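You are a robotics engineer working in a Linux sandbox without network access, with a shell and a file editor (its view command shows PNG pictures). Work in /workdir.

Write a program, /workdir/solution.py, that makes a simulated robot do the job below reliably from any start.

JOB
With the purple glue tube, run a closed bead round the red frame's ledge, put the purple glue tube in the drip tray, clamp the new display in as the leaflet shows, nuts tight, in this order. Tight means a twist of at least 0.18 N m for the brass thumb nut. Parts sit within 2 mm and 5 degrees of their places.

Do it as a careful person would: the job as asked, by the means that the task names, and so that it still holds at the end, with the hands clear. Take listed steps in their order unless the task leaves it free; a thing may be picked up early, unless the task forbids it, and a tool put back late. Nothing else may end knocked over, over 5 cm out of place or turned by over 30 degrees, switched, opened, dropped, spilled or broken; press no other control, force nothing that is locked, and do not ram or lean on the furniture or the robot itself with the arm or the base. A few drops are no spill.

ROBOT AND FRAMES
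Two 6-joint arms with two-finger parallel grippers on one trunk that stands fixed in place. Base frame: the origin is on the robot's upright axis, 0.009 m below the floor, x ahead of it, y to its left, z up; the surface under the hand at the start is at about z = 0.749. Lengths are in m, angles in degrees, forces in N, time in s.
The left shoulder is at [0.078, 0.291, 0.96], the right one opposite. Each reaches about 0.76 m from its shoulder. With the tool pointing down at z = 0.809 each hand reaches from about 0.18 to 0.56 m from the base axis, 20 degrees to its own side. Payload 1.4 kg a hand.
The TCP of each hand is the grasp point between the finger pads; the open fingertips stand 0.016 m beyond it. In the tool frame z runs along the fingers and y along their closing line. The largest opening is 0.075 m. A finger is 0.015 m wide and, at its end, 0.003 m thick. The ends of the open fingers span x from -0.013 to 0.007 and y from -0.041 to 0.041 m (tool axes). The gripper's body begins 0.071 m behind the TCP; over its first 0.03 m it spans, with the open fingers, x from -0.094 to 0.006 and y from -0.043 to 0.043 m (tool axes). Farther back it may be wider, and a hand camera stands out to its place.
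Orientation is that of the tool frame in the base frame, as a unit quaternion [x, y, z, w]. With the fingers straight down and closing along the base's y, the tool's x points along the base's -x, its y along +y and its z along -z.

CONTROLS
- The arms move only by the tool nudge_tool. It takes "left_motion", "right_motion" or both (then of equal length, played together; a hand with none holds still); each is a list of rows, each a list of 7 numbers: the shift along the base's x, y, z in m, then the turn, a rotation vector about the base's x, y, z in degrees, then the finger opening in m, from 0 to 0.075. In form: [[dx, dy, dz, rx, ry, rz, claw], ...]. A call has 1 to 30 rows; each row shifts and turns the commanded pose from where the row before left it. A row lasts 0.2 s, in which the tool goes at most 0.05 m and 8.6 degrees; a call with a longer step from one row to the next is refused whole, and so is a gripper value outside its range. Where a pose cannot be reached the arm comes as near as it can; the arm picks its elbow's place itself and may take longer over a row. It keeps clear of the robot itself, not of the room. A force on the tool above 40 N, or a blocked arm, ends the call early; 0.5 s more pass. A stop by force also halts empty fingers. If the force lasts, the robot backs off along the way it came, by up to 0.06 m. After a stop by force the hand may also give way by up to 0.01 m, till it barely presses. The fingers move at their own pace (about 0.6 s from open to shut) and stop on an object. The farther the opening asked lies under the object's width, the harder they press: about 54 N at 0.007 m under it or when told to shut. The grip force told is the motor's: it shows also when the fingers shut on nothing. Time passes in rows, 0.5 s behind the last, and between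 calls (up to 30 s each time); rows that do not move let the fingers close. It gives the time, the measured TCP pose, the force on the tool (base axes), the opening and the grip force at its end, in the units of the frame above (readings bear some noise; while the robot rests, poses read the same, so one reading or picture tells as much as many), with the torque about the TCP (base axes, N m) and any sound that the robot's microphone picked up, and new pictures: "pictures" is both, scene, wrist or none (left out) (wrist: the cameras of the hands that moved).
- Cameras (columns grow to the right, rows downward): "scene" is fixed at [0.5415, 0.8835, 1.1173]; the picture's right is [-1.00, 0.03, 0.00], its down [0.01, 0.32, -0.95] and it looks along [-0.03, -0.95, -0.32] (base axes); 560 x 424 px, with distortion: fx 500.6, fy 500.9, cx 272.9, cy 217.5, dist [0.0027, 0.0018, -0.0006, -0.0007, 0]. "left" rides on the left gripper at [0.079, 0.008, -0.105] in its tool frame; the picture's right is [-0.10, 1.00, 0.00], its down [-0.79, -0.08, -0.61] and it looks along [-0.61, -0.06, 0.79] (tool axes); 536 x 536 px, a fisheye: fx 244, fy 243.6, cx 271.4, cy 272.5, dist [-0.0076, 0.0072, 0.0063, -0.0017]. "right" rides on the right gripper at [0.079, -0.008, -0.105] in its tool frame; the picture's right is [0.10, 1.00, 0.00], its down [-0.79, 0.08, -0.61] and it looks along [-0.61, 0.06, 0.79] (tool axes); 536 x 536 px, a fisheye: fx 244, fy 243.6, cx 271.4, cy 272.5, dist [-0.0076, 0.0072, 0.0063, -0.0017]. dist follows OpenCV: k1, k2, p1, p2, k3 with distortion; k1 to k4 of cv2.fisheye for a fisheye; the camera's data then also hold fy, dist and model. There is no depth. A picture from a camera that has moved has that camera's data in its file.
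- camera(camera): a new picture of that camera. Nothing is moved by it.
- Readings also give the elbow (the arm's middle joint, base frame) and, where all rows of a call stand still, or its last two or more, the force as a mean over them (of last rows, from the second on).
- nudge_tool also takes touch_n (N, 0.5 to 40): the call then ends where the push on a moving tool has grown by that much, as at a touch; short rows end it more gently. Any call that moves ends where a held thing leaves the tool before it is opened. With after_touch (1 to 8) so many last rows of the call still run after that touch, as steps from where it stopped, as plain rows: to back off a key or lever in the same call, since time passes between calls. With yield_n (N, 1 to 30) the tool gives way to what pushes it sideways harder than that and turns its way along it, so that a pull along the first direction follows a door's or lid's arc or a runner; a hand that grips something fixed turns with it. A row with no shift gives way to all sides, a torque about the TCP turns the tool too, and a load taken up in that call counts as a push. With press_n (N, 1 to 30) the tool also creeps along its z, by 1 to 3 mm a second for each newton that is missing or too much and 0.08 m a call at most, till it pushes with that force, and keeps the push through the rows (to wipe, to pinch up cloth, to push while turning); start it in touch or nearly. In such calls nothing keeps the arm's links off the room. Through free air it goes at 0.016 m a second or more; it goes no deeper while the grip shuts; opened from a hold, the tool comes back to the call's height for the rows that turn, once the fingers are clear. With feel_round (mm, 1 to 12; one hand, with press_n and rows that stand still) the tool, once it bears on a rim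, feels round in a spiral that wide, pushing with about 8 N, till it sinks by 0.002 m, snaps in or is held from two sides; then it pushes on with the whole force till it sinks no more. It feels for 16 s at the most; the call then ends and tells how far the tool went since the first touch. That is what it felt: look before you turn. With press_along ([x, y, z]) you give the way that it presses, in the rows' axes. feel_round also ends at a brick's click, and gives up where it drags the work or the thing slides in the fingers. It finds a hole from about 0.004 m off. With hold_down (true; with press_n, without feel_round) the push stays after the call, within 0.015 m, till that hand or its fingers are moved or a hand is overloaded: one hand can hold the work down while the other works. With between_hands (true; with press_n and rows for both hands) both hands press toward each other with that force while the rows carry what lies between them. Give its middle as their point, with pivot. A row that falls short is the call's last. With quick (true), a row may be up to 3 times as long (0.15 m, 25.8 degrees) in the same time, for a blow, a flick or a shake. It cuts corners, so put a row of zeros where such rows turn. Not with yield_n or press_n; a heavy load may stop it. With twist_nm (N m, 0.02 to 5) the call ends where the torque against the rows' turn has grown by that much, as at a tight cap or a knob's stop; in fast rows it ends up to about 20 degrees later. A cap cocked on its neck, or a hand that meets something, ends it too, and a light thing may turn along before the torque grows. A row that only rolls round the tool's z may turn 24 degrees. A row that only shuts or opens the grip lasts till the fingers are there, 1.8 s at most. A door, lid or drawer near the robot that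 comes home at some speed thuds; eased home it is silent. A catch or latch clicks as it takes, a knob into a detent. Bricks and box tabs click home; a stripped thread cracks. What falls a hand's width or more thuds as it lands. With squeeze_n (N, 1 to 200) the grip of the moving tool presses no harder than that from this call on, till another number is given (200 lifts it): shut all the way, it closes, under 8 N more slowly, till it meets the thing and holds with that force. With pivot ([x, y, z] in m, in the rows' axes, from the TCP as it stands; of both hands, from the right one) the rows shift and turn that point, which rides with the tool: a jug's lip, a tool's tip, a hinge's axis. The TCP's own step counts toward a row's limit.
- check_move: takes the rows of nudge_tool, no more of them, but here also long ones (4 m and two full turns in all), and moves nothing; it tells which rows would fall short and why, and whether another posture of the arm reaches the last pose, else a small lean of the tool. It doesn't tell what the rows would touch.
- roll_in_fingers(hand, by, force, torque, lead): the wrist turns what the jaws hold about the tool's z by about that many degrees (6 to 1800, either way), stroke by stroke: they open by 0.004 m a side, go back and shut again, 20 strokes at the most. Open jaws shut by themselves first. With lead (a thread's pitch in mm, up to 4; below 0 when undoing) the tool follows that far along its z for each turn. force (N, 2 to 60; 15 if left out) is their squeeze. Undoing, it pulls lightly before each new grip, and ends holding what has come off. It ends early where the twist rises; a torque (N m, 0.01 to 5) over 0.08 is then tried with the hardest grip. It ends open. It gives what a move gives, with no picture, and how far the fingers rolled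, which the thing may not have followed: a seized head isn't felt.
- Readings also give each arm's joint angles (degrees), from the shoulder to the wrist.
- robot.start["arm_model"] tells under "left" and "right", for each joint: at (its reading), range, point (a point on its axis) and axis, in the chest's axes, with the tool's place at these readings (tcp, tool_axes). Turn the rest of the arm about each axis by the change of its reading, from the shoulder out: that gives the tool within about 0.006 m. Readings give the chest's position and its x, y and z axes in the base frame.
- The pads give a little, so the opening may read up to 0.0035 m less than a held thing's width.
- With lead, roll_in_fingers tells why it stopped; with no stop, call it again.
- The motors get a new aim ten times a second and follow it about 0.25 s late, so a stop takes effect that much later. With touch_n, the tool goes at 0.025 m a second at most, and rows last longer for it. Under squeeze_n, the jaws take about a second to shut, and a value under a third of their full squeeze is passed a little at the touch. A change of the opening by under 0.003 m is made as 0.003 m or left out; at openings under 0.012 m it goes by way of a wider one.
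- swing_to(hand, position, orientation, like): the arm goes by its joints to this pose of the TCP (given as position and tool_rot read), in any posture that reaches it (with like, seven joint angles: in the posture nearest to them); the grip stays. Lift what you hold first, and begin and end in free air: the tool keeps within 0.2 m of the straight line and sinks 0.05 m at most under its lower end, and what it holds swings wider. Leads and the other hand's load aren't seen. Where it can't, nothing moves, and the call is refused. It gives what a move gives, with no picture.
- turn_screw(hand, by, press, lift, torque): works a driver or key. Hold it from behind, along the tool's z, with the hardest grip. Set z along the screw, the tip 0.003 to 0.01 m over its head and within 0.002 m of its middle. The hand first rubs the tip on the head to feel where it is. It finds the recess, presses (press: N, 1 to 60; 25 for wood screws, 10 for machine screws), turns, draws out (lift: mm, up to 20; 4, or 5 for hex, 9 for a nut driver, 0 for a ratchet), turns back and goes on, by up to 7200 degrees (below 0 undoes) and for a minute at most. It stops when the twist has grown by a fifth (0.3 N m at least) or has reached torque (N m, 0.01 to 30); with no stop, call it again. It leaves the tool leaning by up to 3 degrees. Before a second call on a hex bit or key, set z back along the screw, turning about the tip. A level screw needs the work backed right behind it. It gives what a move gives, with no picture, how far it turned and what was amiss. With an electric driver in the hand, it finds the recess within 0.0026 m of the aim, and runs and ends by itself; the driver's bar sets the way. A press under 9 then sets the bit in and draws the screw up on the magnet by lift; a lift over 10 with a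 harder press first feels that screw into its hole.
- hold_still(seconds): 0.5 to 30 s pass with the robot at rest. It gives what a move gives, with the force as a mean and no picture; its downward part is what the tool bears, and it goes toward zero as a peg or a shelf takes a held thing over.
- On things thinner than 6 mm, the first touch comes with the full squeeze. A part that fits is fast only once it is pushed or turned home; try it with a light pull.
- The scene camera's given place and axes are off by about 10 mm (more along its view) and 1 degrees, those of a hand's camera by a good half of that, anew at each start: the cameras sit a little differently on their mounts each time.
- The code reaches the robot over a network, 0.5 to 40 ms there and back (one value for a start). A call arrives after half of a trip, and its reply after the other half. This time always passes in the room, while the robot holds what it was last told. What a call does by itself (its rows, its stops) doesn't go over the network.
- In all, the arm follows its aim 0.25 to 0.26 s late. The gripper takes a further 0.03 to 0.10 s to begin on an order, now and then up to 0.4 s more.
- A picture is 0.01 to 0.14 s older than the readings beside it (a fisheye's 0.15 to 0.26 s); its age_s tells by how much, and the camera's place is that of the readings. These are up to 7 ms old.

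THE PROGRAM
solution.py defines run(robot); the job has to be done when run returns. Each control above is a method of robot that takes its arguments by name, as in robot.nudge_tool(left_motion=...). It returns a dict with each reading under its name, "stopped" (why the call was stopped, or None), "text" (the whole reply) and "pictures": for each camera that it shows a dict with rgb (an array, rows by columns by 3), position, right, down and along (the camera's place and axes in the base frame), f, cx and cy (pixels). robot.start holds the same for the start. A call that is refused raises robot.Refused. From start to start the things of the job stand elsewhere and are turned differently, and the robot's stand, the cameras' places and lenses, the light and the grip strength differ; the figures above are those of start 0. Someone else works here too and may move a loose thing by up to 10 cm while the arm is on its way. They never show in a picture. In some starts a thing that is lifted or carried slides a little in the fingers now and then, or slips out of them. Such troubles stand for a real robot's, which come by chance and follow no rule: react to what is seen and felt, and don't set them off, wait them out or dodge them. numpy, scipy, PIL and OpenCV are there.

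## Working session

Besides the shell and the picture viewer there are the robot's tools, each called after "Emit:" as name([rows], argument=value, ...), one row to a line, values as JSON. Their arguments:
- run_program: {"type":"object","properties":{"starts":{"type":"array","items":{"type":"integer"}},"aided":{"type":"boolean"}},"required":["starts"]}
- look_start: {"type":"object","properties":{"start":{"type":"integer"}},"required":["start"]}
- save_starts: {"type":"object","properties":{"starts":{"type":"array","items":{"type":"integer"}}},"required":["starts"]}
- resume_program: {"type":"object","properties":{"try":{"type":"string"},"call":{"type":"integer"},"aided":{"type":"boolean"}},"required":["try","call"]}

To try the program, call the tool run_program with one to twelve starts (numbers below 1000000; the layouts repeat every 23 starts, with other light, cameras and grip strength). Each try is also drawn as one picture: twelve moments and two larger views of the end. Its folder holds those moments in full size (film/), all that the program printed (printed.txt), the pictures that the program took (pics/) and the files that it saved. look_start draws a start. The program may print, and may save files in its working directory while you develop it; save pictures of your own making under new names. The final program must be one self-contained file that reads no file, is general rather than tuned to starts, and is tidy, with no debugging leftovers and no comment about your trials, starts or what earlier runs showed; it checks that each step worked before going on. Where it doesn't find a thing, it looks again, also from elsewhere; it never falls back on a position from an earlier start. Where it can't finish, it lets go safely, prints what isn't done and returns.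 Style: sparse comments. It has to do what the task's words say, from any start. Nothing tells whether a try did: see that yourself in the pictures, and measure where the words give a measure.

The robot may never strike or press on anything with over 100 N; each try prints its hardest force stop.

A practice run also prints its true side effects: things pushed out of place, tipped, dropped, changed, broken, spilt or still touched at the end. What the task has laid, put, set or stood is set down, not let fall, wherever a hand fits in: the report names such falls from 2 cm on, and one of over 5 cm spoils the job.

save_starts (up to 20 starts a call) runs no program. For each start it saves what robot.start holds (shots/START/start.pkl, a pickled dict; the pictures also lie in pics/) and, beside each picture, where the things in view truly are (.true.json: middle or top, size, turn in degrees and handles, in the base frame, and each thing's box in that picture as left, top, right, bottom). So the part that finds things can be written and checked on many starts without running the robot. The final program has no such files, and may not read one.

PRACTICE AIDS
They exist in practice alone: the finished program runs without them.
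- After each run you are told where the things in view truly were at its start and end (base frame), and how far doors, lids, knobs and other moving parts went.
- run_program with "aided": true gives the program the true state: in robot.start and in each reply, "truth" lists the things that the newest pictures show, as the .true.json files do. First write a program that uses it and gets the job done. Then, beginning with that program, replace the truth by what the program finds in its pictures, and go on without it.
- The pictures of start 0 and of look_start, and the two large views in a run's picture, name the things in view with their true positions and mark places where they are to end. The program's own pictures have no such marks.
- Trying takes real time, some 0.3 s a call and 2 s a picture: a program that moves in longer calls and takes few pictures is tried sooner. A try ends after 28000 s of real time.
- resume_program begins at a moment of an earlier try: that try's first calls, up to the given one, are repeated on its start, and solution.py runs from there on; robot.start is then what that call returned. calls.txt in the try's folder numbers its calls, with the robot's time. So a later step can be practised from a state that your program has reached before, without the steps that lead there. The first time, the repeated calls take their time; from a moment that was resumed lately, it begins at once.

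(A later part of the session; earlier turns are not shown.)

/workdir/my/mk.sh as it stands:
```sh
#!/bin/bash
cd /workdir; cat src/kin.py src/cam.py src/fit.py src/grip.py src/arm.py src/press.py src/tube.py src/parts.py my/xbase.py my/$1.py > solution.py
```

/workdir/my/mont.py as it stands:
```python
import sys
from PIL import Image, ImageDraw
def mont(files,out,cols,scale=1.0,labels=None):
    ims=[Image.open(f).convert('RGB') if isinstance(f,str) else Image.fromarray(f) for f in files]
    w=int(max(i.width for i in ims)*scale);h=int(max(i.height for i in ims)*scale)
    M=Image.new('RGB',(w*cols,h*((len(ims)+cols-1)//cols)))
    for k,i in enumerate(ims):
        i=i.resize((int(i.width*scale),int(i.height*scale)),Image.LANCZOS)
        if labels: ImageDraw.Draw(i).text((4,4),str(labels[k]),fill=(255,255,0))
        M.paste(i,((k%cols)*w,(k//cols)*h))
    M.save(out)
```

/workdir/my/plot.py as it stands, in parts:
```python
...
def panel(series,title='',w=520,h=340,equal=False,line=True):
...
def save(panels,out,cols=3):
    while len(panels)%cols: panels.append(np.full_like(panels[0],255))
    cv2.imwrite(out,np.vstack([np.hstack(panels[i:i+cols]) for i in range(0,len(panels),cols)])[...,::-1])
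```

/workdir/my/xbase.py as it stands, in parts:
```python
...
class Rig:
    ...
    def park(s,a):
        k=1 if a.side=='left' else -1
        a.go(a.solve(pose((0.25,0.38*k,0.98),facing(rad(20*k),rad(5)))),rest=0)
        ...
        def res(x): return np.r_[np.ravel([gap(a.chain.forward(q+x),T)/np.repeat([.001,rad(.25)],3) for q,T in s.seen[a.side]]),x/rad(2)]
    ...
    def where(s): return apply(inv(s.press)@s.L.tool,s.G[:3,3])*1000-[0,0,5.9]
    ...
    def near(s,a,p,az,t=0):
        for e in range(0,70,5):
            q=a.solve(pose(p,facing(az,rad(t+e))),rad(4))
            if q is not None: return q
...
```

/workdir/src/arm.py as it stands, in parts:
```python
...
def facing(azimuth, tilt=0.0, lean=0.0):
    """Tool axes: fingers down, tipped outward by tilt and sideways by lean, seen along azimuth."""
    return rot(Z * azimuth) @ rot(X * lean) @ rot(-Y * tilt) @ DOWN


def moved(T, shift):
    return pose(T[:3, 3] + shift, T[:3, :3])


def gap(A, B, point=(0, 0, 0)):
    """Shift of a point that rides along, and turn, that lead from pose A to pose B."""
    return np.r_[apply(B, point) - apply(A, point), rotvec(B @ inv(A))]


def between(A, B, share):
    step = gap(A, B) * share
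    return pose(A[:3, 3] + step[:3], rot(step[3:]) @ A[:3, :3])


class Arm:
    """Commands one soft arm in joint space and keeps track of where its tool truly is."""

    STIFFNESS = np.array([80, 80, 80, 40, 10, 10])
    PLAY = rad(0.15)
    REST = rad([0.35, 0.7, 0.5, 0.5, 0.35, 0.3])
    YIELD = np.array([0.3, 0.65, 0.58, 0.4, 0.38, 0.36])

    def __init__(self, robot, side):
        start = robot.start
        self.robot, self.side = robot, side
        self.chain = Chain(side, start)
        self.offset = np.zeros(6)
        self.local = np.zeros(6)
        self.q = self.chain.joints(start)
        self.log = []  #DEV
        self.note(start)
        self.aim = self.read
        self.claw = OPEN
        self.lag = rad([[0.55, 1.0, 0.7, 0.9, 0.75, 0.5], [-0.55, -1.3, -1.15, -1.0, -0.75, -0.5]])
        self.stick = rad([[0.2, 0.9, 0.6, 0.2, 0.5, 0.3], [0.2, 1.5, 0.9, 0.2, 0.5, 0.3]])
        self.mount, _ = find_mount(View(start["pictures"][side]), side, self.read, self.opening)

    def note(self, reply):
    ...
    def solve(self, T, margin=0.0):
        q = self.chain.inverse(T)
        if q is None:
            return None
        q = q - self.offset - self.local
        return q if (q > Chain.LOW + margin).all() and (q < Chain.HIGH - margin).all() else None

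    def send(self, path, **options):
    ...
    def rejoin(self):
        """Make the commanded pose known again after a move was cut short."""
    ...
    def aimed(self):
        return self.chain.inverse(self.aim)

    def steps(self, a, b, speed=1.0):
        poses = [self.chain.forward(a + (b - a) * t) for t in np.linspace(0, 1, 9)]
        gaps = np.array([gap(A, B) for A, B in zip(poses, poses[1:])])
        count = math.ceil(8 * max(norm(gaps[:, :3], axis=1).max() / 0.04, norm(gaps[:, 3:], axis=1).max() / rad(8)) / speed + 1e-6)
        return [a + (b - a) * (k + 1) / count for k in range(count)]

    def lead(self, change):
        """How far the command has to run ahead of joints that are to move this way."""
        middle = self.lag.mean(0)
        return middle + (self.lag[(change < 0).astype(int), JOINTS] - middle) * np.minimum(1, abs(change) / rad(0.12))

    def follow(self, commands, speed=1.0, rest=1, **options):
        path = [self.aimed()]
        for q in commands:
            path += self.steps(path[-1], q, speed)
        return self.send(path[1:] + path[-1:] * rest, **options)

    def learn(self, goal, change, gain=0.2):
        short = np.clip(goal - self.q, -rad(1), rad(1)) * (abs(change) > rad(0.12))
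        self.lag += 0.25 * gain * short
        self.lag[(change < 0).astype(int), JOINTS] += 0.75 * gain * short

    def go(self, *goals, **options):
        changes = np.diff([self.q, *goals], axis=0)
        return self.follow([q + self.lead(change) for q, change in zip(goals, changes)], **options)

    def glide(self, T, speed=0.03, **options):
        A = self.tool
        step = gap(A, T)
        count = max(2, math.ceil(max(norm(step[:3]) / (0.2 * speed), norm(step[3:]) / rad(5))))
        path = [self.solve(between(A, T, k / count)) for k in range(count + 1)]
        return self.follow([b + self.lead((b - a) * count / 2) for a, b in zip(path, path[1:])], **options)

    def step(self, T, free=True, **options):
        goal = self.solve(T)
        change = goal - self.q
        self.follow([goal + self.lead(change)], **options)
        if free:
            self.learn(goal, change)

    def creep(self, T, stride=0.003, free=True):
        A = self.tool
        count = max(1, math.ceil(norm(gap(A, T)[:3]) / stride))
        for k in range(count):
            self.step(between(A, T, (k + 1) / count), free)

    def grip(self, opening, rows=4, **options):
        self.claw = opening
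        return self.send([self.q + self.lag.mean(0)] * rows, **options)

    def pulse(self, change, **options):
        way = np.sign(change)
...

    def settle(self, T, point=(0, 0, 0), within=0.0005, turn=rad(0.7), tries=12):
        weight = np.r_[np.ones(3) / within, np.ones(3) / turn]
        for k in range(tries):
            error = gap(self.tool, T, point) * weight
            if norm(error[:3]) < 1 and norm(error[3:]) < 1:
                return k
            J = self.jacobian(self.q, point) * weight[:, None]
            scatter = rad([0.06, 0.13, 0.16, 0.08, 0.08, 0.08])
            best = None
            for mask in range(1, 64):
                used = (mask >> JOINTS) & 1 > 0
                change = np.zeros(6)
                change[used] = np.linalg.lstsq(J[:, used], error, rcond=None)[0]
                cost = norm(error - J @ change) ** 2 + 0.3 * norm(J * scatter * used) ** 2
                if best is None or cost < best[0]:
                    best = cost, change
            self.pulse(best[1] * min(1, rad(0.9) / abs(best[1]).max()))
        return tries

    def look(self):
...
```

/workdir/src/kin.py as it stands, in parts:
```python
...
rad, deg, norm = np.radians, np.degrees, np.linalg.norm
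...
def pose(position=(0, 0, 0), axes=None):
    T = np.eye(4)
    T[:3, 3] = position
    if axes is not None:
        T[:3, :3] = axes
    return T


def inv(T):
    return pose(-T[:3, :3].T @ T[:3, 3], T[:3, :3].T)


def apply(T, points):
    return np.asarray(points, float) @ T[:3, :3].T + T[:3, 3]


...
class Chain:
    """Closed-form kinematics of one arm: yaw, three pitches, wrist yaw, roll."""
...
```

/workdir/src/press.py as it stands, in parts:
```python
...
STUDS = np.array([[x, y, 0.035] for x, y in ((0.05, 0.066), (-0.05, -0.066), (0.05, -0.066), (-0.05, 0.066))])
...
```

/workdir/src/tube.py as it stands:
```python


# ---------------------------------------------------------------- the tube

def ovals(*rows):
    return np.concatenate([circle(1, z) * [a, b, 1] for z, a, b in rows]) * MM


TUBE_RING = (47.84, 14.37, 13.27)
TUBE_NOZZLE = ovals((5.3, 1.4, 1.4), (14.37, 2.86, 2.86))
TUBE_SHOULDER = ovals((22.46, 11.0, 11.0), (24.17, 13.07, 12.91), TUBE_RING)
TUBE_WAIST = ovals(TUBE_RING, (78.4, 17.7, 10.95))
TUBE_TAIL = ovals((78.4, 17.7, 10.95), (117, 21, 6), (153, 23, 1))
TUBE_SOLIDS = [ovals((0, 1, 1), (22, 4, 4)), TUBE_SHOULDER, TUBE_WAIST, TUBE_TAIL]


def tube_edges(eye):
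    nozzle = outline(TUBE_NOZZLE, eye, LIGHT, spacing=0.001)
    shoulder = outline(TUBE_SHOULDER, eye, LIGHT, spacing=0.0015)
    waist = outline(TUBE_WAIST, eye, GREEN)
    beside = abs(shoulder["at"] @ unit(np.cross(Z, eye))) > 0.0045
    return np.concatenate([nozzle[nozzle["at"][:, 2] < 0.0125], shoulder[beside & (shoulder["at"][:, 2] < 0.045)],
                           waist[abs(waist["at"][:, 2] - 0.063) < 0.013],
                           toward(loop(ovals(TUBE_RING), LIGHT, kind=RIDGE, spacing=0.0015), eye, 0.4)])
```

View /workdir/my/m0.png

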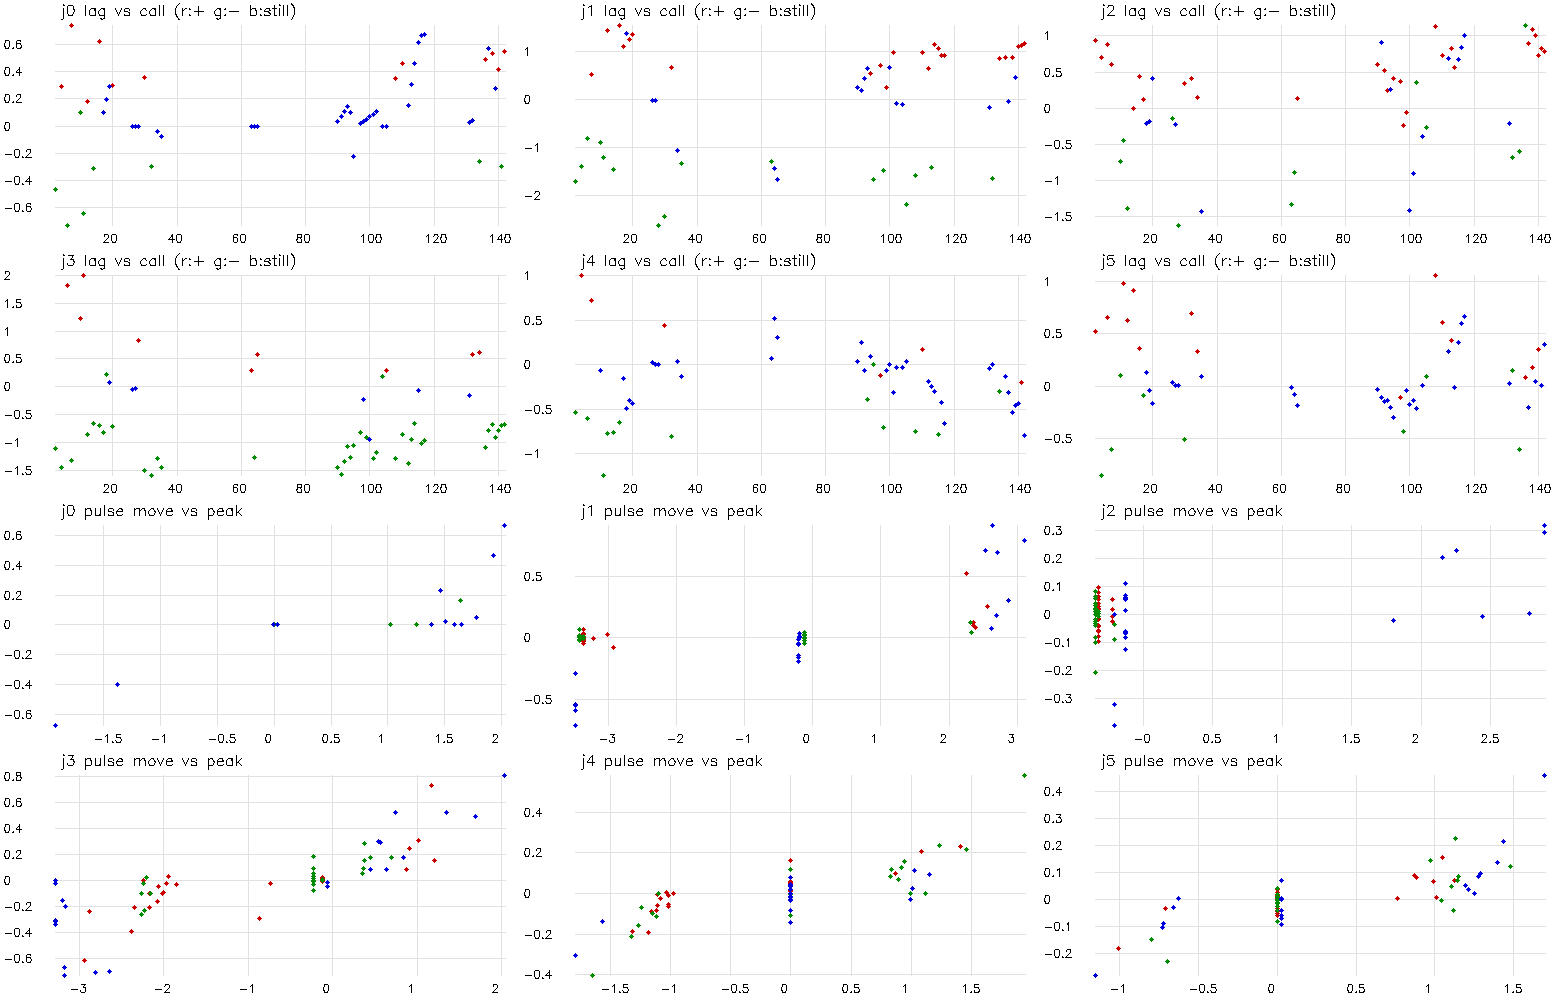

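```bash
cd /workdir && python - <<'EOF'
s=open('/workdir/src/arm.py').read()
a=s.index('class Arm:');b=s.index('    def __init__(self, robot, side)')
s=s[:a]+'''class Friction:
    """Running estimate of each joint's dead band: its middle, its half width and the kick that just moves it."""

    USUAL = rad([[0, -0.15, -0.2, -0.05, 0, 0], [0.55, 1.15, 0.9, 0.9, 0.7, 0.5], [0.5, 1.3, 0.9, 0.4, 0.5, 0.4]])
    DOUBT = rad([[0.15, 0.3, 0.35, 0.45, 0.2, 0.2], [0.1, 0.25, 0.2, 0.1, 0.1, 0.08], [0.2, 0.5, 0.4, 0.2, 0.15, 0.15]])
    JITTER = rad([0.2, 0.25, 0.25, 0.27, 0.2, 0.2])
    REST = rad([0.35, 0.7, 0.5, 0.5, 0.35, 0.3])
    YIELD = np.array([0.45, 0.65, 0.58, 0.45, 0.42, 0.36])
    PASSED = 0.65

    def __init__(self):
        self.state = self.USUAL.copy()
        self.wide = np.einsum("kj,kl->jkl", self.DOUBT ** 2, np.eye(3))
        self.cover = self.wide.copy()

    def forget(self, share):
        share = min(share, 1)
        self.cover += share * (self.wide - self.cover)
        self.state[1:] += 0.4 * share * (self.USUAL - self.state)[1:]

    def learn(self, slopes, surprise, used, noise):
        H = np.array(slopes).T
        spread = np.einsum("jkl,jl->jk", self.cover, H)
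        gain = spread / ((spread * H).sum(1) + noise ** 2)[:, None] * used[:, None]
        self.state += gain.T * np.clip(surprise, -rad(1.2), rad(1.2))
        self.cover -= np.einsum("jk,jl->jkl", gain, spread)
        self.forget(0.02)

    def lead(self, change):
        return self.state[0] + self.state[1] * np.clip(change / rad(0.12), -1, 1)

    def held(self, lag, went, wanted, rough=1.0):
        way = np.sign(np.where(abs(went) > rad(0.1), went, wanted))
        surprise = lag - self.state[0] - way * self.state[1]
        stuck = (abs(went) <= rad(0.1)) & (surprise * way > 0)
        self.learn([way * way, way, 0 * way], surprise + stuck * way * self.JITTER / 2,
                   stuck | (abs(went) > rad(0.1)), self.JITTER * rough)

    def kick(self, change):
        way = np.sign(change)
        return self.state[0] + way * self.REST, way * np.clip(self.state[2] + abs(change) / self.YIELD, 0, rad(4))

    def kicked(self, went, wanted):
        way = np.sign(wanted)
        surprise = (wanted - went) * way / self.YIELD + (went * way < rad(0.03)) * self.JITTER / 2
        self.learn([way / self.PASSED, 0 * way, way * way], surprise, way != 0, self.JITTER * 1.3)


class Arm:
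    """Commands one soft arm in joint space and keeps track of where its tool truly is."""

    STIFFNESS = np.array([80, 80, 80, 40, 10, 10])
    PLAY = rad(0.15)

'''+s[b:]
a=s.index('        self.lag = rad(');b=s.index('        self.mount, _')
s=s[:a]+'        self.friction = Friction()\n'+s[b:]
a=s.index('    def lead(self, change):\n        """How');b=s.index('    def settle(')
s=s[:a]+'''    def follow(self, commands, speed=1.0, rest=1, **options):
        path = [self.aimed()]
        for q in commands:
            path += self.steps(path[-1], q, speed)
        return self.send(path[1:] + path[-1:] * rest, **options)

    def trace(self, path, free=True, **options):
        """Run through joint positions, each command led by the friction band."""
        before = self.q
        changes = np.diff([before, *path], axis=0)
        far = abs(changes).sum(0).max()
        options.setdefault("rest", 1 if far < rad(4) else 3)
        done = self.follow([q + self.friction.lead(change * min(len(path), 3)) for q, change in zip(path, changes)], **options)
        self.friction.forget(far / rad(60))
        if done and free:
            went = self.q - before if len(path) == 1 else changes[-1]
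            self.friction.held(self.aimed() - self.q, went, changes[-1], 1 if far < rad(4) else 1.6)
        return done

    def go(self, *goals, **options):
        return self.trace(goals, **options)

    def line(self, A, B, stride):
        step = gap(A, B)
        count = max(1, math.ceil(max(norm(step[:3]) / stride, norm(step[3:]) / rad(5))))
        return [between(A, B, (k + 1) / count) for k in range(count)]

    def glide(self, T, speed=0.03, **options):
        return self.trace([self.solve(P) for P in self.line(self.tool, T, 0.2 * speed)], **options)

    def creep(self, T, stride=0.003, free=True):
        for P in self.line(self.tool, T, stride):
            self.trace([self.solve(P)], free)

    def grip(self, opening, rows=4, **options):
        self.claw = opening
        return self.send([self.q + self.friction.state[0]] * rows, **options)

    def pulse(self, change, free=True, **options):
        before = self.q
        rest, kick = self.friction.kick(change)
        if self.follow([before + rest, before + rest + kick, before + rest], 1.2, **options) and free:
            self.friction.kicked(self.q - before, change)
        self.log[-1] += (change,)  #DEV

'''+s[b:]
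s=s.replace("rad([0.06, 0.13, 0.16, 0.08, 0.08, 0.08])","rad([0.09, 0.13, 0.14, 0.13, 0.07, 0.07])")
open('/workdir/src/arm.py','w').write(s)
EOF
cat > my/e18.py <<'EOF'
FROM=None
def main(g,a,b,robot):
    rng=np.random.default_rng(1);out=[]
    for c,o in((a,b),(b,a)):
        g.park(o);k=1 if c is a else -1
        for n in range(7):
            r=rng.uniform(.28,.6);az=rad(rng.uniform(-45,0))*k
            c.go(g.near(c,c.chain.foot*[1,1,0]+[r*np.cos(az),r*np.sin(az),g.press[2,3]+.19 if r>.45 else g.press[2,3]+.1],az+rad(rng.uniform(-50,50)),rng.choice([0,0,50])))
            T=c.tool;res=[]
            for m in range(3):
                T=moved(T,rng.normal(0,.002,3)-Z*.003)
                if m<2: c.creep(T)
                e=norm(gap(c.tool,T)[:3])*1000
                res.append((round(e,1),c.settle(T,within=np.array([4e-4,4e-4,8e-4]),turn=rad([.7,.7,.3]),tries=14)))
            out.append(res)
    print(' '.join(f'{e}:{n}' for r in out for e,n in r))
EOF
my/mk.sh e18
```

```text
(no output)
```

Emit:
run_program(starts=[21,3,16], aided=true)

```text
start 21: the program crashed; ended at 404 s after 304 calls; force stops 0; side effects: none; picture: runs/026_start21/film.png
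truly, at the start (base frame, m): purple glue tube middle [0.571, -0.009, 0.827], turned -19.0 degrees; red frame middle [0.411, 0.048, 0.754], turned -179.0 degrees; drip top [0.555, 0.175, 0.742], turned -73.0 degrees; new display middle [0.298, 0.295, 0.752], turned 179.0 degrees; rubber press pad middle [0.403, 0.293, 0.755], turned -91.0 degrees; clear press plate middle [0.541, -0.16, 0.768], turned 13.0 degrees; brass thumb nut middle [0.346, -0.326, 0.745], turned 74.0 degrees; brass thumb nut middle [0.286, -0.042, 0.745], turned 67.0 degrees; brass thumb nut middle [0.272, -0.234, 0.745], turned 43.0 degrees; brass thumb nut middle [0.314, 0.129, 0.745], turned 165.0 degrees; clamp rest middle [0.443, -0.187, 0.745], turned -93.0 degrees; display rest middle [0.348, 0.294, 0.745], turned -91.0 degrees; drip tray middle [0.555, 0.175, 0.747], turned -73.0 degrees; glue stand middle [0.571, -0.009, 0.769], turned -109.0 degrees; teal mister middle [0.448, -0.417, 0.793], turned -89.0 degrees; blue swab tube middle [0.548, -0.4, 0.779], turned -89.0 degrees
truly, at the end (base frame, m): purple glue tube middle [0.571, -0.009, 0.827], turned -19.0 degrees; red frame middle [0.411, 0.048, 0.754], turned -179.0 degrees; drip top [0.555, 0.175, 0.742], turned -73.0 degrees; new display middle [0.298, 0.295, 0.752], turned 179.0 degrees; rubber press pad middle [0.403, 0.293, 0.755], turned -91.0 degrees; clear press plate middle [0.541, -0.16, 0.768], turned 13.0 degrees; brass thumb nut middle [0.346, -0.326, 0.745], turned 74.0 degrees; brass thumb nut middle [0.286, -0.042, 0.745], turned 67.0 degrees; brass thumb nut middle [0.272, -0.234, 0.745], turned 43.0 degrees; brass thumb nut middle [0.314, 0.129, 0.745], turned 165.0 degrees; clamp rest middle [0.443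, -0.187, 0.745], turned -93.0 degrees; glue stand middle [0.571, -0.009, 0.769], turned -109.0 degrees; display rest middle [0.348, 0.294, 0.745], turned -91.0 degrees; drip tray middle [0.555, 0.175, 0.747], turned -73.0 degrees; teal mister middle [0.448, -0.417, 0.793], turned -89.0 degrees; blue swab tube middle [0.548, -0.4, 0.779], turned -89.0 degrees
0.6:1 2.5:2 4.9:8 1.6:2 2.2:1 8.6:3 4.0:5 1.3:1 6.1:3 2.4:2 1.3:2 2.2:2 0.2:0 1.6:5 5.5:14 1.6:11 5.8:6 2.9:2 2.1:10 2.3:6 3.2:14 1.6:4 0.8:2 3.9:14 1.0:4 1.2:1 3.7:3 1.1:5 0.5:3 5.5:14 2.7:3 0.7:7 5.6:14 2.4:10 2.5:14 6.1:4 2.1:3 2.2:3 4.6:3 2.1:4 4.3:3 2.5:14
Traceback (most recent call last):
  File "solution.py", line 757, in run
    finally: g.dump()
             ~~~~~~^^
  File "solution.py", line 693, in dump
    pickle.dump((r.start,d,{n:v for n,v in s.__dict__.items() if n not in('robot','arms','L','R') and not callable(v)}),open(name,'wb'))
    ~~~~~~~~~~~^^^^^^^^^^^^^^^^^^^^^^^^^^^^^^^^^^^^^^^^^^^^^^^^^^^^^^^^^^^^^^^^^^^^^^^^^^^^^^^^^^^^^^^^^^^^^^^^^^^^^^^^^^^^^^^^^^^^^^^^^
_pickle.PicklingError: Can't pickle <class '<run_path>.Friction'>: import of module '<run_path>' failed

start 3: the program crashed; ended at 350 s after 262 calls; force stops 0; side effects: none; picture: runs/026_start3/film.png
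truly, at the start (base frame, m): purple glue tube middle [0.665, 0.082, 0.837], turned -24.0 degrees; red frame middle [0.531, 0.088, 0.763], turned -177.0 degrees; drip top [0.713, 0.29, 0.752], turned -96.0 degrees; new display middle [0.428, 0.31, 0.761], turned -168.0 degrees; rubber press pad middle [0.531, 0.332, 0.765], turned -78.0 degrees; clear press plate middle [0.692, -0.13, 0.774], turned -16.0 degrees; brass thumb nut middle [0.407, 0.129, 0.755], turned -9.0 degrees; brass thumb nut middle [0.407, -0.213, 0.755], turned -142.0 degrees; brass thumb nut middle [0.426, -0.004, 0.755], turned 71.0 degrees; brass thumb nut middle [0.418, -0.307, 0.755], turned -141.0 degrees; cleaning caddy middle [0.465, -0.46, 0.765], turned -87.0 degrees; display rest middle [0.477, 0.321, 0.754], turned -78.0 degrees; yellow lens brush middle [0.575, -0.456, 0.8], turned -87.0 degrees; teal mister middle [0.582, -0.375, 0.802], turned -87.0 degrees; orange squeegee middle [0.588, -0.53, 0.779], turned -67.0 degrees; glue stand middle [0.665, 0.082, 0.779], turned -114.0 degrees
truly, at the end (base frame, m): purple glue tube middle [0.665, 0.082, 0.837], turned -24.0 degrees; red frame middle [0.531, 0.088, 0.763], turned -177.0 degrees; drip top [0.713, 0.29, 0.752], turned -96.0 degrees; new display middle [0.428, 0.31, 0.761], turned -168.0 degrees; rubber press pad middle [0.531, 0.332, 0.765], turned -78.0 degrees; clear press plate middle [0.692, -0.13, 0.774], turned -16.0 degrees; brass thumb nut middle [0.407, 0.129, 0.755], turned -9.0 degrees; brass thumb nut middle [0.407, -0.213, 0.755], turned -142.0 degrees; brass thumb nut middle [0.426, -0.004, 0.755], turned 71.0 degrees; brass thumb nut middle [0.418, -0.307, 0.755], turned -141.0 degrees; clamp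 rest middle [0.557, -0.146, 0.754], turned -87.0 degrees; glue stand middle [0.665, 0.082, 0.779], turned -114.0 degrees; display rest middle [0.477, 0.321, 0.754], turned -78.0 degrees; teal mister middle [0.582, -0.375, 0.802], turned -87.0 degrees; blue swab tube middle [0.681, -0.356, 0.789], turned -87.0 degrees; cleaning caddy middle [0.465, -0.46, 0.765], turned -87.0 degrees
0.7:2 0.2:0 4.8:4 0.8:1 0.5:1 9.4:14 1.6:2 1.9:3 6.8:3 0.5:3 1.1:1 1.5:3 0.9:14 8.1:9 5.7:14 0.9:5 1.2:2 3.3:2 0.8:14 2.6:8 3.5:4 1.1:3 0.7:4 3.7:5 3.9:10 3.0:3 3.8:4 1.2:2 2.7:1 5.7:2 2.4:3 2.2:4 5.0:2 2.5:1 1.7:2 5.8:5 2.0:5 0.3:0 4.2:3 2.7:7 2.6:7 2.8:6
Traceback (most recent call last):
  File "solution.py", line 757, in run
    finally: g.dump()
             ~~~~~~^^
  File "solution.py", line 693, in dump
    pickle.dump((r.start,d,{n:v for n,v in s.__dict__.items() if n not in('robot','arms','L','R') and not callable(v)}),open(name,'wb'))
    ~~~~~~~~~~~^^^^^^^^^^^^^^^^^^^^^^^^^^^^^^^^^^^^^^^^^^^^^^^^^^^^^^^^^^^^^^^^^^^^^^^^^^^^^^^^^^^^^^^^^^^^^^^^^^^^^^^^^^^^^^^^^^^^^^^^^
_pickle.PicklingError: Can't pickle <class '<run_path>.Friction'>: import of module '<run_path>' failed

start 16: the program crashed; ended at 396 s after 298 calls; force stops 0; side effects: none; picture: runs/026_start16/film.png
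truly, at the start (base frame, m): purple glue tube middle [0.556, -0.089, 0.828], turned -22.0 degrees; red frame middle [0.392, 0.015, 0.754], turned 175.0 degrees; drip top [0.592, 0.101, 0.743], turned -109.0 degrees; new display middle [0.347, 0.254, 0.752], turned -176.0 degrees; rubber press pad middle [0.452, 0.261, 0.756], turned -86.0 degrees; clear press plate middle [0.397, -0.209, 0.769], turned -99.0 degrees; brass thumb nut middle [0.308, -0.059, 0.749], turned -27.0 degrees; brass thumb nut middle [0.338, -0.347, 0.746], turned 145.0 degrees; brass thumb nut middle [0.586, -0.194, 0.746], turned 139.0 degrees; brass thumb nut middle [0.278, -0.181, 0.752], turned 30.0 degrees; clamp rest middle [0.343, -0.201, 0.745], turned -99.0 degrees; display rest middle [0.397, 0.258, 0.745], turned -86.0 degrees; glue stand middle [0.556, -0.089, 0.77], turned -112.0 degrees; teal mister middle [0.378, -0.451, 0.793], turned -95.0 degrees; blue swab tube middle [0.479, -0.445, 0.78], turned -95.0 degrees; drip tray middle [0.592, 0.101, 0.748], turned -109.0 degrees
truly, at the end (base frame, m): purple glue tube middle [0.558, -0.087, 0.828], turned -32.0 degrees; red frame middle [0.392, 0.015, 0.754], turned 175.0 degrees; drip top [0.592, 0.101, 0.743], turned -109.0 degrees; new display middle [0.347, 0.254, 0.752], turned -176.0 degrees; rubber press pad middle [0.452, 0.261, 0.756], turned -86.0 degrees; clear press plate middle [0.397, -0.209, 0.769], turned -99.0 degrees; brass thumb nut middle [0.308, -0.059, 0.749], turned -27.0 degrees; brass thumb nut middle [0.338, -0.347, 0.746], turned 145.0 degrees; brass thumb nut middle [0.586, -0.194, 0.746], turned 139.0 degrees; brass thumb nut middle [0.278, -0.181, 0.752], turned 30.0 degrees; glue stand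 middle [0.556, -0.089, 0.77], turned -112.0 degrees; clamp rest middle [0.343, -0.201, 0.745], turned -99.0 degrees; drip tray middle [0.592, 0.101, 0.748], turned -109.0 degrees; display rest middle [0.397, 0.258, 0.745], turned -86.0 degrees; leaflet middle [0.781, 0.008, 0.871], turned -94.0 degrees; blue port board middle [0.498, 0.536, 0.754], turned -95.0 degrees
0.5:0 1.3:3 4.7:3 0.5:0 1.3:8 9.2:7 1.1:2 1.9:5 6.5:3 0.7:0 1.2:1 2.0:6 3.1:14 4.2:4 5.3:5 3.0:4 3.0:14 3.5:4 1.6:14 3.7:14 3.9:14 0.7:2 1.4:5 3.3:5 2.9:8 2.6:5 3.3:6 0.8:4 0.5:1 5.5:6 2.3:4 0.8:2 5.3:2 2.6:3 0.9:9 5.0:14 3.0:1 0.2:0 4.4:14 0.8:1 1.0:1 3.2:7
Traceback (most recent call last):
  File "solution.py", line 757, in run
    finally: g.dump()
             ~~~~~~^^
  File "solution.py", line 693, in dump
    pickle.dump((r.start,d,{n:v for n,v in s.__dict__.items() if n not in('robot','arms','L','R') and not callable(v)}),open(name,'wb'))
    ~~~~~~~~~~~^^^^^^^^^^^^^^^^^^^^^^^^^^^^^^^^^^^^^^^^^^^^^^^^^^^^^^^^^^^^^^^^^^^^^^^^^^^^^^^^^^^^^^^^^^^^^^^^^^^^^^^^^^^^^^^^^^^^^^^^^
_pickle.PicklingError: Can't pickle <class '<run_path>.Friction'>: import of module '<run_path>' failed
```

Emit:
run_program(starts=[3], aided=true)

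```text
start 3: the program ran to its end; ended at 616 s after 499 calls; force stops 0; side effects: none; picture: runs/027_start3/film.png
truly, at the start (base frame, m): purple glue tube middle [0.665, 0.082, 0.837], turned -24.0 degrees; red frame middle [0.531, 0.088, 0.763], turned -177.0 degrees; drip top [0.713, 0.29, 0.752], turned -96.0 degrees; new display middle [0.428, 0.31, 0.761], turned -168.0 degrees; rubber press pad middle [0.531, 0.332, 0.765], turned -78.0 degrees; clear press plate middle [0.692, -0.13, 0.774], turned -16.0 degrees; brass thumb nut middle [0.407, 0.129, 0.755], turned -9.0 degrees; brass thumb nut middle [0.407, -0.213, 0.755], turned -142.0 degrees; brass thumb nut middle [0.426, -0.004, 0.755], turned 71.0 degrees; brass thumb nut middle [0.418, -0.307, 0.755], turned -141.0 degrees; cleaning caddy middle [0.465, -0.46, 0.765], turned -87.0 degrees; display rest middle [0.477, 0.321, 0.754], turned -78.0 degrees; yellow lens brush middle [0.575, -0.456, 0.8], turned -87.0 degrees; teal mister middle [0.582, -0.375, 0.802], turned -87.0 degrees; orange squeegee middle [0.588, -0.53, 0.779], turned -67.0 degrees; glue stand middle [0.665, 0.082, 0.779], turned -114.0 degrees
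truly, at the end (base frame, m): purple glue tube middle [0.665, 0.082, 0.837], turned -24.0 degrees; red frame middle [0.531, 0.088, 0.763], turned -177.0 degrees; drip top [0.713, 0.29, 0.752], turned -96.0 degrees; new display middle [0.428, 0.31, 0.761], turned -168.0 degrees; rubber press pad middle [0.531, 0.332, 0.765], turned -78.0 degrees; clear press plate middle [0.692, -0.13, 0.774], turned -16.0 degrees; brass thumb nut middle [0.407, 0.129, 0.755], turned -9.0 degrees; brass thumb nut middle [0.407, -0.213, 0.755], turned -142.0 degrees; brass thumb nut middle [0.426, -0.004, 0.755], turned 71.0 degrees; brass thumb nut middle [0.418, -0.307, 0.755], turned -141.0 degrees; clamp rest middle [0.557, -0.146, 0.754], turned -87.0 degrees; display rest middle [0.477, 0.321, 0.754], turned -78.0 degrees; teal mister middle [0.582, -0.375, 0.802], turned -87.0 degrees; cleaning caddy middle [0.465, -0.46, 0.765], turned -87.0 degrees; yellow lens brush middle [0.575, -0.456, 0.8], turned -87.0 degrees; blue swab tube middle [0.681, -0.356, 0.789], turned -87.0 degrees
: the arm would meet the robot's body; short by 0.004 m and 0.0 degrees)"]
STOP None ["right hand out of reach, approached as far as the arm can: row 1 (row 1: the arm would meet the robot's body; short by 0.004 m and 0.0 degrees)"]
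STOP None ["right hand out of reach, approached as far as the arm can: row 1 (row 1: the arm would meet the robot's body; short by 0.004 m and 0.0 degrees)"]
STOP None ["right hand out of reach, approached as far as the arm can: row 1 (row 1: the arm would meet the robot's body; short by 0.004 m and 0.0 degrees)"]
STOP None ["right hand out of reach, approached as far as the arm can: row 1 (row 1: the arm would meet the robot's body; short by 0.004 m and 0.0 degrees)"]
STOP None ["right hand out of reach, approached as far as the arm can: row 1 (row 1: the arm would meet the robot's body; short by 0.004 m and 0.0 degrees)"]
STOP None ["right hand out of reach, approached as far as the arm can: row 1 (row 1: the arm would meet the robot's body; short by 0.004 m and 0.0 degrees)"]
STOP None ["right hand out of reach, approached as far as the arm can: row 1 (row 1: the arm would meet the robot's body; short by 0.004 m and 0.0 degrees)"]
STOP None ["right hand out of reach, approached as far as the arm can: row 1 (row 1: the arm would meet the robot's body; short by 0.004 m and 0.0 degrees)"]
STOP None ["right hand out of reach, approached as far as the arm can: row 1 (row 1: the arm would meet the robot's body; short by 0.004 m and 0.0 degrees)"]
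STOP None ["right hand out of reach, approached as far as the arm can: row 1 (row 1: the arm would meet the robot's body; short by 0.004 m and 0.0 degrees)"]
STOP None ["right hand out of reach, approached as far as the arm can: row 1 (row 1: the arm would meet the robot's body; short by 0.004 m and 0.0 degrees)"]
STOP None ["right hand out of reach, approached as far as the arm can: row 1 (row 1: the arm would meet the robot's body; short by 0.004 m and 0.0 degrees)"]
STOP None ["right hand out of reach, approached as far as the arm can: row 1 (row 1: the arm would meet the robot's body; short by 0.004 m and 0.0 degrees)"]
0.7:5 1.6:7 4.6:2 0.4:1 0.8:6 9.1:7 1.6:2 2.3:3 6.8:4 3.1:3 0.7:1 1.7:6 2.1:14 0.8:14 2.8:9 0.8:14 4.0:1 3.4:5 2.4:5 0.6:0 4.1:8 1.3:6 1.0:2 3.7:5 2.3:8 2.0:6 3.5:7 0.6:0 0.8:4 5.5:3 1.0:2 0.7:0 5.9:5 3.0:12 1.2:5 5.5:9 0.8:2 1.0:3 4.7:4 1.8:5 2.7:8 3.0:3 1.2:1 1.2:3 7.8:5 4.2:14 2.7:3 4.9:14 1.6:5 2.8:14 3.2:3 2.2:7 1.3:1 4.3:6 5.1:14 8.5:14 10.9:14 1.3:3 2.5:9 3.6:5
```

```bash
cd /workdir && cat > my/t37.py <<'EOF'
exec(open('my/com.py').read())
st,d,r=pload('runs/027_start3/log.pkl');R=[];shown=0
for side in d:
    ch=Chain(side,st);q=None;runl=[];told=False
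    for l in d[side]['log']:
        if 'out of reach' in l[2]['text']:
            if not told: print(side,'BODY',deg(l[3]),l[2][side+'_position'],l[2][side+'_tool_rot']);told=True
        elif len(l)==5:
            R.append((deg(l[4]),deg(l[3]-q),deg(l[0][1]-q)));runl.append(R[-1])
            if len(runl)==14 and shown<2:
                shown+=1;print(side,deg(q))
                for w,m,p in runl: print(' w',w.round(2),'m',m.round(2),'pk',p.round(1))
        else: runl=[]
        q=l[3]
R=np.array(R)
save([panel([(R[:,0,j],R[:,1,j])],f'j{j} went vs wanted',line=False,w=520,h=300) for j in range(6)],'my/m0.png')
for j in range(6): u=R[:,0,j]!=0;print(j,u.sum(),np.std((R[:,1,j]-R[:,0,j])[u]).round(3),np.std(R[~u,1,j]).round(3))
EOF
python my/t37.py
```

```text
left [-39.25  51.17 -56.74  69.76  15.5  -29.34]
 w [ 0.    0.    0.14 -0.58 -0.14  0.  ] m [ 0.    0.26 -0.2  -0.09 -0.12 -0.04] pk [ 0.1  0.1  1.2 -2.1 -1.2  0. ]
 w [ 0.    0.   -0.17 -0.14  0.    0.  ] m [ 0.   -0.06 -0.72 -0.36 -0.01  0.08] pk [ 0.1  0.1 -2.3 -1.5 -0.   0. ]
 w [0.   0.   0.66 0.14 0.   0.  ] m [ 0.    0.01  1.91  0.12  0.04 -0.03] pk [ 0.1  0.1  2.4  1.  -0.   0. ]
 w [ 0.    0.   -0.9   0.   -0.03  0.  ] m [ 0.    0.16 -1.01  0.11 -0.   -0.02] pk [ 0.1  0.1 -2.9 -0.2 -0.9  0. ]
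 w [ 0.    0.   -0.57  0.14 -0.04  0.  ] m [ 0.   -0.25 -0.98  0.2  -0.13 -0.01] pk [ 0.1  0.1 -2.2  1.  -1.   0. ]
 w [ 0.    0.    0.9  -0.39  0.08  0.04] m [ 0.   -0.05  0.53 -0.76  0.14  0.11] pk [ 0.1  0.1  2.3 -2.   1.   0.8]
 w [ 0.    0.    0.46  0.3  -0.06 -0.07] m [ 0.    0.18  0.03  0.78 -0.12 -0.22] pk [ 0.1  0.1  1.7  1.4 -1.  -0.8]
 w [ 0.    0.    0.   -0.18  0.06  0.15] m [ 0.   -0.05  0.63 -0.42  0.09  0.03] pk [ 0.1  0.1  0.  -1.3  0.9  1. ]
 w [ 0.    0.   -0.35  0.    0.    0.15] m [ 0.   -0.15 -0.02 -0.29  0.01  0.05] pk [ 0.1  0.1 -1.7 -0.1 -0.   1.1]
 w [0.   0.   0.   0.12 0.   0.05] m [0.   0.2  0.91 0.43 0.   0.13] pk [ 0.1  0.1 -0.1  0.8 -0.   0.9]
 w [ 0.    0.   -0.9   0.    0.   -0.04] m [ 0.    0.28  0.51 -0.38 -0.05 -0.07] pk [ 0.1  0.1 -2.9 -0.3 -0.  -0.6]
 w [ 0.    0.   -0.9   0.32  0.    0.  ] m [ 0.   -0.25 -1.21  0.14 -0.01 -0.01] pk [ 0.1  0.1 -3.2  1.  -0.   0.1]
 w [ 0.    0.   -0.8   0.35  0.    0.  ] m [ 0.   -0.12 -0.22  0.18  0.05 -0.05] pk [ 0.1  0.1 -2.9  1.2 -0.   0.1]
 w [ 0.    0.   -0.34  0.    0.    0.04] m [ 0.    0.05 -0.54 -0.04  0.05  0.03] pk [ 0.1  0.1 -2.4 -0.1 -0.   0.8]
left [-39.43  51.71 -57.63  69.66  15.38 -29.5 ]
 w [ 0.    0.    0.    0.15 -0.16  0.11] m [ 0.   -0.04 -0.31  0.8  -0.12  0.22] pk [-0.   0.2 -0.3  1.1 -1.2  1. ]
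 w [ 0.    0.    0.41 -0.71  0.   -0.13] m [ 0.   -0.04  1.22 -0.61  0.01 -0.09] pk [-0.   0.2  1.9 -2.1 -0.  -0.8]
 w [ 0.    0.   -0.73 -0.16 -0.05  0.  ] m [ 0.    0.04 -0.03 -0.8  -0.1  -0.02] pk [-0.   0.2 -2.9 -0.9 -0.9  0.1]
 w [ 0.    0.   -0.79  0.7   0.05  0.  ] m [ 0.    0.03 -1.31  0.67  0.02  0.01] pk [-0.   0.2 -3.4  2.1  0.9  0.1]
 w [0.   0.   0.52 0.   0.   0.05] m [ 0.   -0.   -0.38  0.43 -0.   -0.  ] pk [-0.   0.2  1.6  0.1  0.   0.8]
 w [ 0.    0.    0.84 -0.35  0.    0.  ] m [ 0.   -0.    0.59 -0.1  -0.02 -0.05] pk [-0.   0.2  2.6 -1.1  0.   0.1]
 w [ 0.    0.    0.27 -0.27  0.05  0.06] m [ 0.    0.09  1.6  -0.49  0.03  0.18] pk [-0.   0.2  1.7 -1.1  0.9  0.9]
 w [ 0.    0.   -0.9   0.22  0.   -0.06] m [ 0.    0.11 -0.86  0.62 -0.05 -0.05] pk [-0.   0.2 -3.4  1.1  0.  -0.6]
 w [ 0.    0.   -0.9   0.    0.06 -0.1 ] m [ 0.   -0.26 -0.83 -0.26  0.02 -0.09] pk [-0.   0.2 -3.4 -0.   1.  -0.8]
 w [ 0.    0.    0.46 -0.21  0.05  0.  ] m [ 0.    0.08  0.9  -0.09  0.05  0.01] pk [-0.   0.2  1.8 -0.9  1.   0.1]
 w [ 0.    0.   -0.61  0.    0.    0.  ] m [ 0.   -0.05 -1.51  0.03 -0.03  0.03] pk [-0.   0.2 -2.9 -0.1  0.   0.1]
 w [0.  0.  0.9 0.  0.  0. ] m [ 0.    0.13  0.3   0.26 -0.01  0.  ] pk [-0.   0.2  2.3 -0.1  0.   0.1]
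 w [ 0.    0.    0.46 -0.2   0.    0.  ] m [ 0.   -0.16  0.4  -0.33 -0.04 -0.  ] pk [-0.   0.2  1.8 -0.9  0.   0.1]
 w [0.   0.   0.3  0.   0.06 0.  ] m [ 0.    0.03  0.79 -0.32  0.07 -0.02] pk [-0.   0.2  1.6 -0.   1.   0.1]
right BODY [ 55.19  -2.84  57.73  -5.38 -32.41  32.76] [0.2966, -0.0791, 0.8609] [-0.082, 0.902, 0.043, 0.421]
0 7 0.112 0.005
1 119 0.194 0.083
2 109 0.554 0.174
3 176 0.25 0.14
4 178 0.078 0.054
5 167 0.083 0.043
```

View /workdir/my/m0.png

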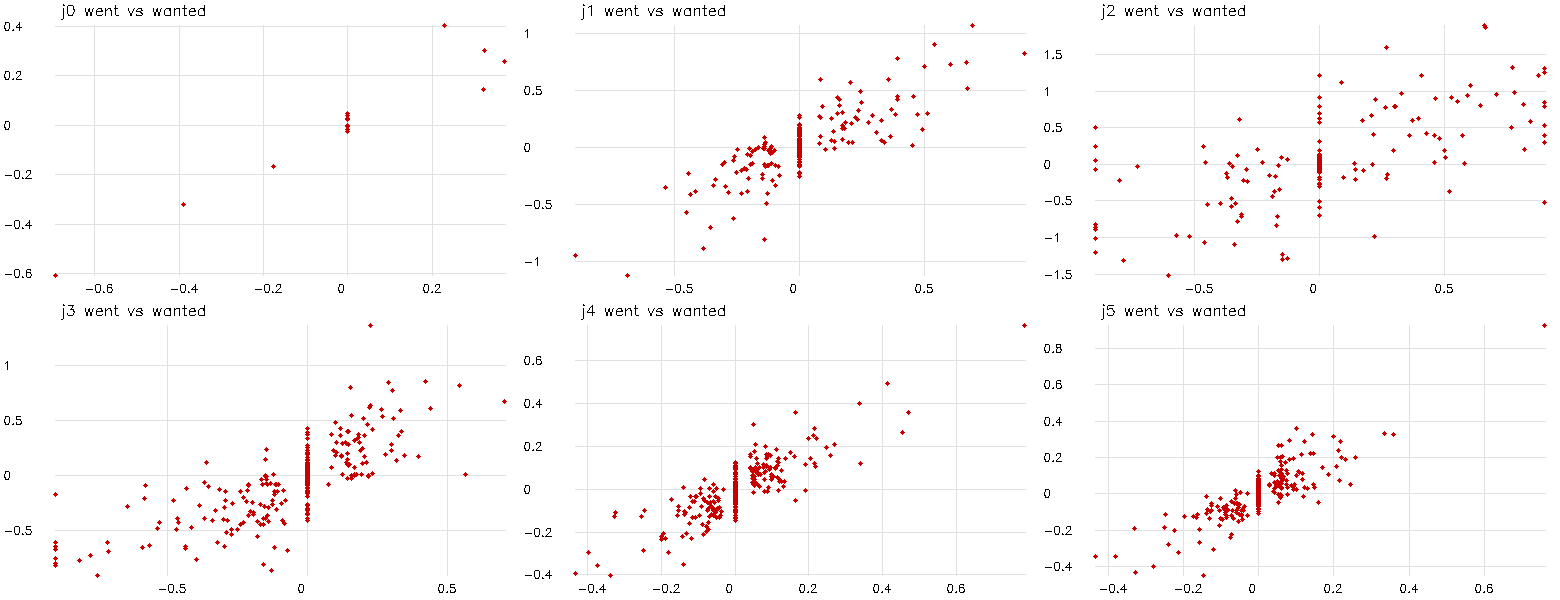

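```bash
cd /workdir
cat > my/e19.py <<'EOF'
FROM='024_start21/log.pkl'
def nut(g,b):
    t=min((t for t in b.shot['truth'] if 'nut' in t['name']),key=lambda t:norm(t['centre']-apply(g.press,STUDS[1])))
    print('   NUT',(apply(inv(g.press),t['centre'])-STUDS[1])*1000-[0,0,7],t['yaw'],t['tilt'],[x for x in b.reply['text'].split('\n') if not x.startswith(('clock','left','right','chest'))]);return t
def main(g,a,b,robot):
    a.friction=Friction();b.friction=Friction();b.note(robot.hold_still(seconds=.5));b.rejoin();b.claw=.036
    a.glide(moved(a.tool,Z*.1),.1);g.park(a)
    z=-.006
    def at(ang): return b.solve(g.press@pose(STUDS[1]+Z*(z+.021),facing(rad(ang))))
    def twist(ang): 
        d=(at(ang-1)-at(ang))/rad(1);e=b.aimed()-b.q-b.friction.lead(d*.1);return round(float((Arm.STIFFNESS*e*d).sum()),2),round(b.reply['right_moment'][2],2)
    for s in range(12):
        b.claw=.04;b.trace([at(x) for x in range(-64,121,8)])
        b.grip(0,4,squeeze_n=20);out=[]
        for c in range(4):
            A=range(120-48*c-8,120-48*c-49,-8);b.trace([at(x) for x in A],False,rest=2);out.append(twist(A[-1]))
            x=[x for x in b.reply['text'].split('\n') if not x.startswith(('clock','left','right','chest'))]
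            if x: print(x)
        print(s,out,b.reply['right_finger_force']);b.grip(.04,2);b.look();t=nut(g,b);z=(apply(inv(g.press),t['centre'])-STUDS[1])[2]-.007
        if out[-1][0]>.15 and out[-2][0]>.15 and out[0][0]>.15: break
EOF
my/mk.sh e19
```

```text
(no output)
```

Emit:
resume_program(try="025_start21", call=377, aided=true)

```text
start 21: the program ran to its end; ended at 681 s after 124 calls; force stops 0; side effects: none; picture: runs/028_start21/film.png
truly, at the start (base frame, m): purple glue tube middle [0.571, -0.009, 0.827], turned -19.0 degrees; red frame middle [0.411, 0.048, 0.754], turned -179.0 degrees; drip top [0.555, 0.175, 0.742], turned -73.0 degrees; new display middle [0.298, 0.295, 0.752], turned 179.0 degrees; rubber press pad middle [0.403, 0.293, 0.755], turned -91.0 degrees; clear press plate middle [0.541, -0.16, 0.768], turned 13.0 degrees; brass thumb nut middle [0.346, -0.326, 0.745], turned 74.0 degrees; brass thumb nut middle [0.286, -0.042, 0.745], turned 67.0 degrees; brass thumb nut middle [0.272, -0.234, 0.745], turned 43.0 degrees; brass thumb nut middle [0.314, 0.129, 0.745], turned 165.0 degrees; clamp rest middle [0.443, -0.187, 0.745], turned -93.0 degrees; display rest middle [0.348, 0.294, 0.745], turned -91.0 degrees; drip tray middle [0.555, 0.175, 0.747], turned -73.0 degrees; glue stand middle [0.571, -0.009, 0.769], turned -109.0 degrees; teal mister middle [0.448, -0.417, 0.793], turned -89.0 degrees; blue swab tube middle [0.548, -0.4, 0.779], turned -89.0 degrees
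truly, at the end (base frame, m): purple glue tube middle [0.574, 0.022, 0.827], turned -37.0 degrees; red frame middle [0.41, 0.048, 0.754], turned -179.0 degrees; drip top [0.555, 0.175, 0.742], turned -73.0 degrees; new display middle [0.411, 0.048, 0.756], turned -179.0 degrees; rubber press pad middle [0.411, 0.049, 0.761], turned -89.0 degrees; clear press plate middle [0.411, 0.048, 0.784], turned 91.0 degrees; brass thumb nut middle [0.346, -0.326, 0.745], turned 74.0 degrees; brass thumb nut middle [0.362, -0.019, 0.78], turned -145.0 degrees; brass thumb nut middle [0.272, -0.234, 0.745], turned 43.0 degrees; brass thumb nut middle [0.314, 0.129, 0.745], turned 165.0 degrees; clamp rest middle [0.443, -0.187, 0.745], turned -93.0 degrees; glue stand middle [0.574, 0.022, 0.769], turned -127.0 degrees; display rest middle [0.348, 0.294, 0.745], turned -91.0 degrees; drip tray middle [0.555, 0.175, 0.747], turned -73.0 degrees; spares rest middle [0.459, 0.622, 0.745], turned -89.0 degrees; teal mister middle [0.448, -0.417, 0.793], turned -89.0 degrees
0 [(0.13, 0.07), (0.1, 0.08), (0.23, 0.02), (-0.13, 0.06)] 17.0
   NUT [-0.16 -0.13 -6.  ] 124.0 0 []
1 [(0.07, 0.07), (0.13, 0.02), (0.29, 0.02), (-0.14, 0.11)] 16.1
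   NUT [-0.16 -0.13 -7.  ] -64.0 0 []
2 [(0.04, 0.07), (0.15, 0.08), (0.2, 0.07), (-0.09, 0.06)] 16.5
   NUT [-0.16 -0.13 -7.  ] 104.0 0 []
3 [(-0.07, 0.12), (0.22, 0.07), (0.19, 0.07), (-0.08, 0.05)] 16.0
   NUT [-0.16 -0.13 -8.  ] -86.0 0 []
4 [(-0.11, 0.07), (0.2, 0.05), (0.2, 0.06), (0.02, 0.02)] 16.7
   NUT [-0.16 -0.13 -8.  ] 93.0 0 []
5 [(-0.19, 0.02), (0.14, 0.05), (0.21, 0.05), (0.18, 0.02)] 16.4
   NUT [-0.16 -0.13 -9.  ] -96.0 0 []
6 [(-0.05, 0.08), (0.1, 0.06), (0.37, 0.06), (0.05, 0.03)] 16.3
   NUT [-0.16 -0.13 -9.  ] 71.0 0 []
7 [(-0.01, 0.11), (0.1, 0.07), (0.49, 0.05), (0.1, 0.04)] 16.6
   NUT [ -0.16  -0.13 -10.  ] -116.0 0 []
8 [(-0.04, 0.06), (0.12, 0.05), (0.32, 0.02), (-0.04, 0.06)] 16.5
   NUT [ -0.16  -0.13 -10.  ] 63.0 0 []
9 [(-0.12, 0.08), (0.12, 0.1), (0.11, 0.05), (0.11, 0.04)] 16.4
   NUT [ -0.16  -0.13 -11.  ] -125.0 0 []
10 [(0.0, 0.07), (0.14, 0.09), (0.1, 0.08), (0.14, 0.09)] 16.8
   NUT [ -0.16  -0.13 -11.  ] 44.0 0 []
11 [(0.03, 0.02), (0.17, 0.09), (0.06, 0.05), (-0.08, 0.07)] 15.9
   NUT [ -0.16  -0.13 -12.  ] -145.0 0 []
```

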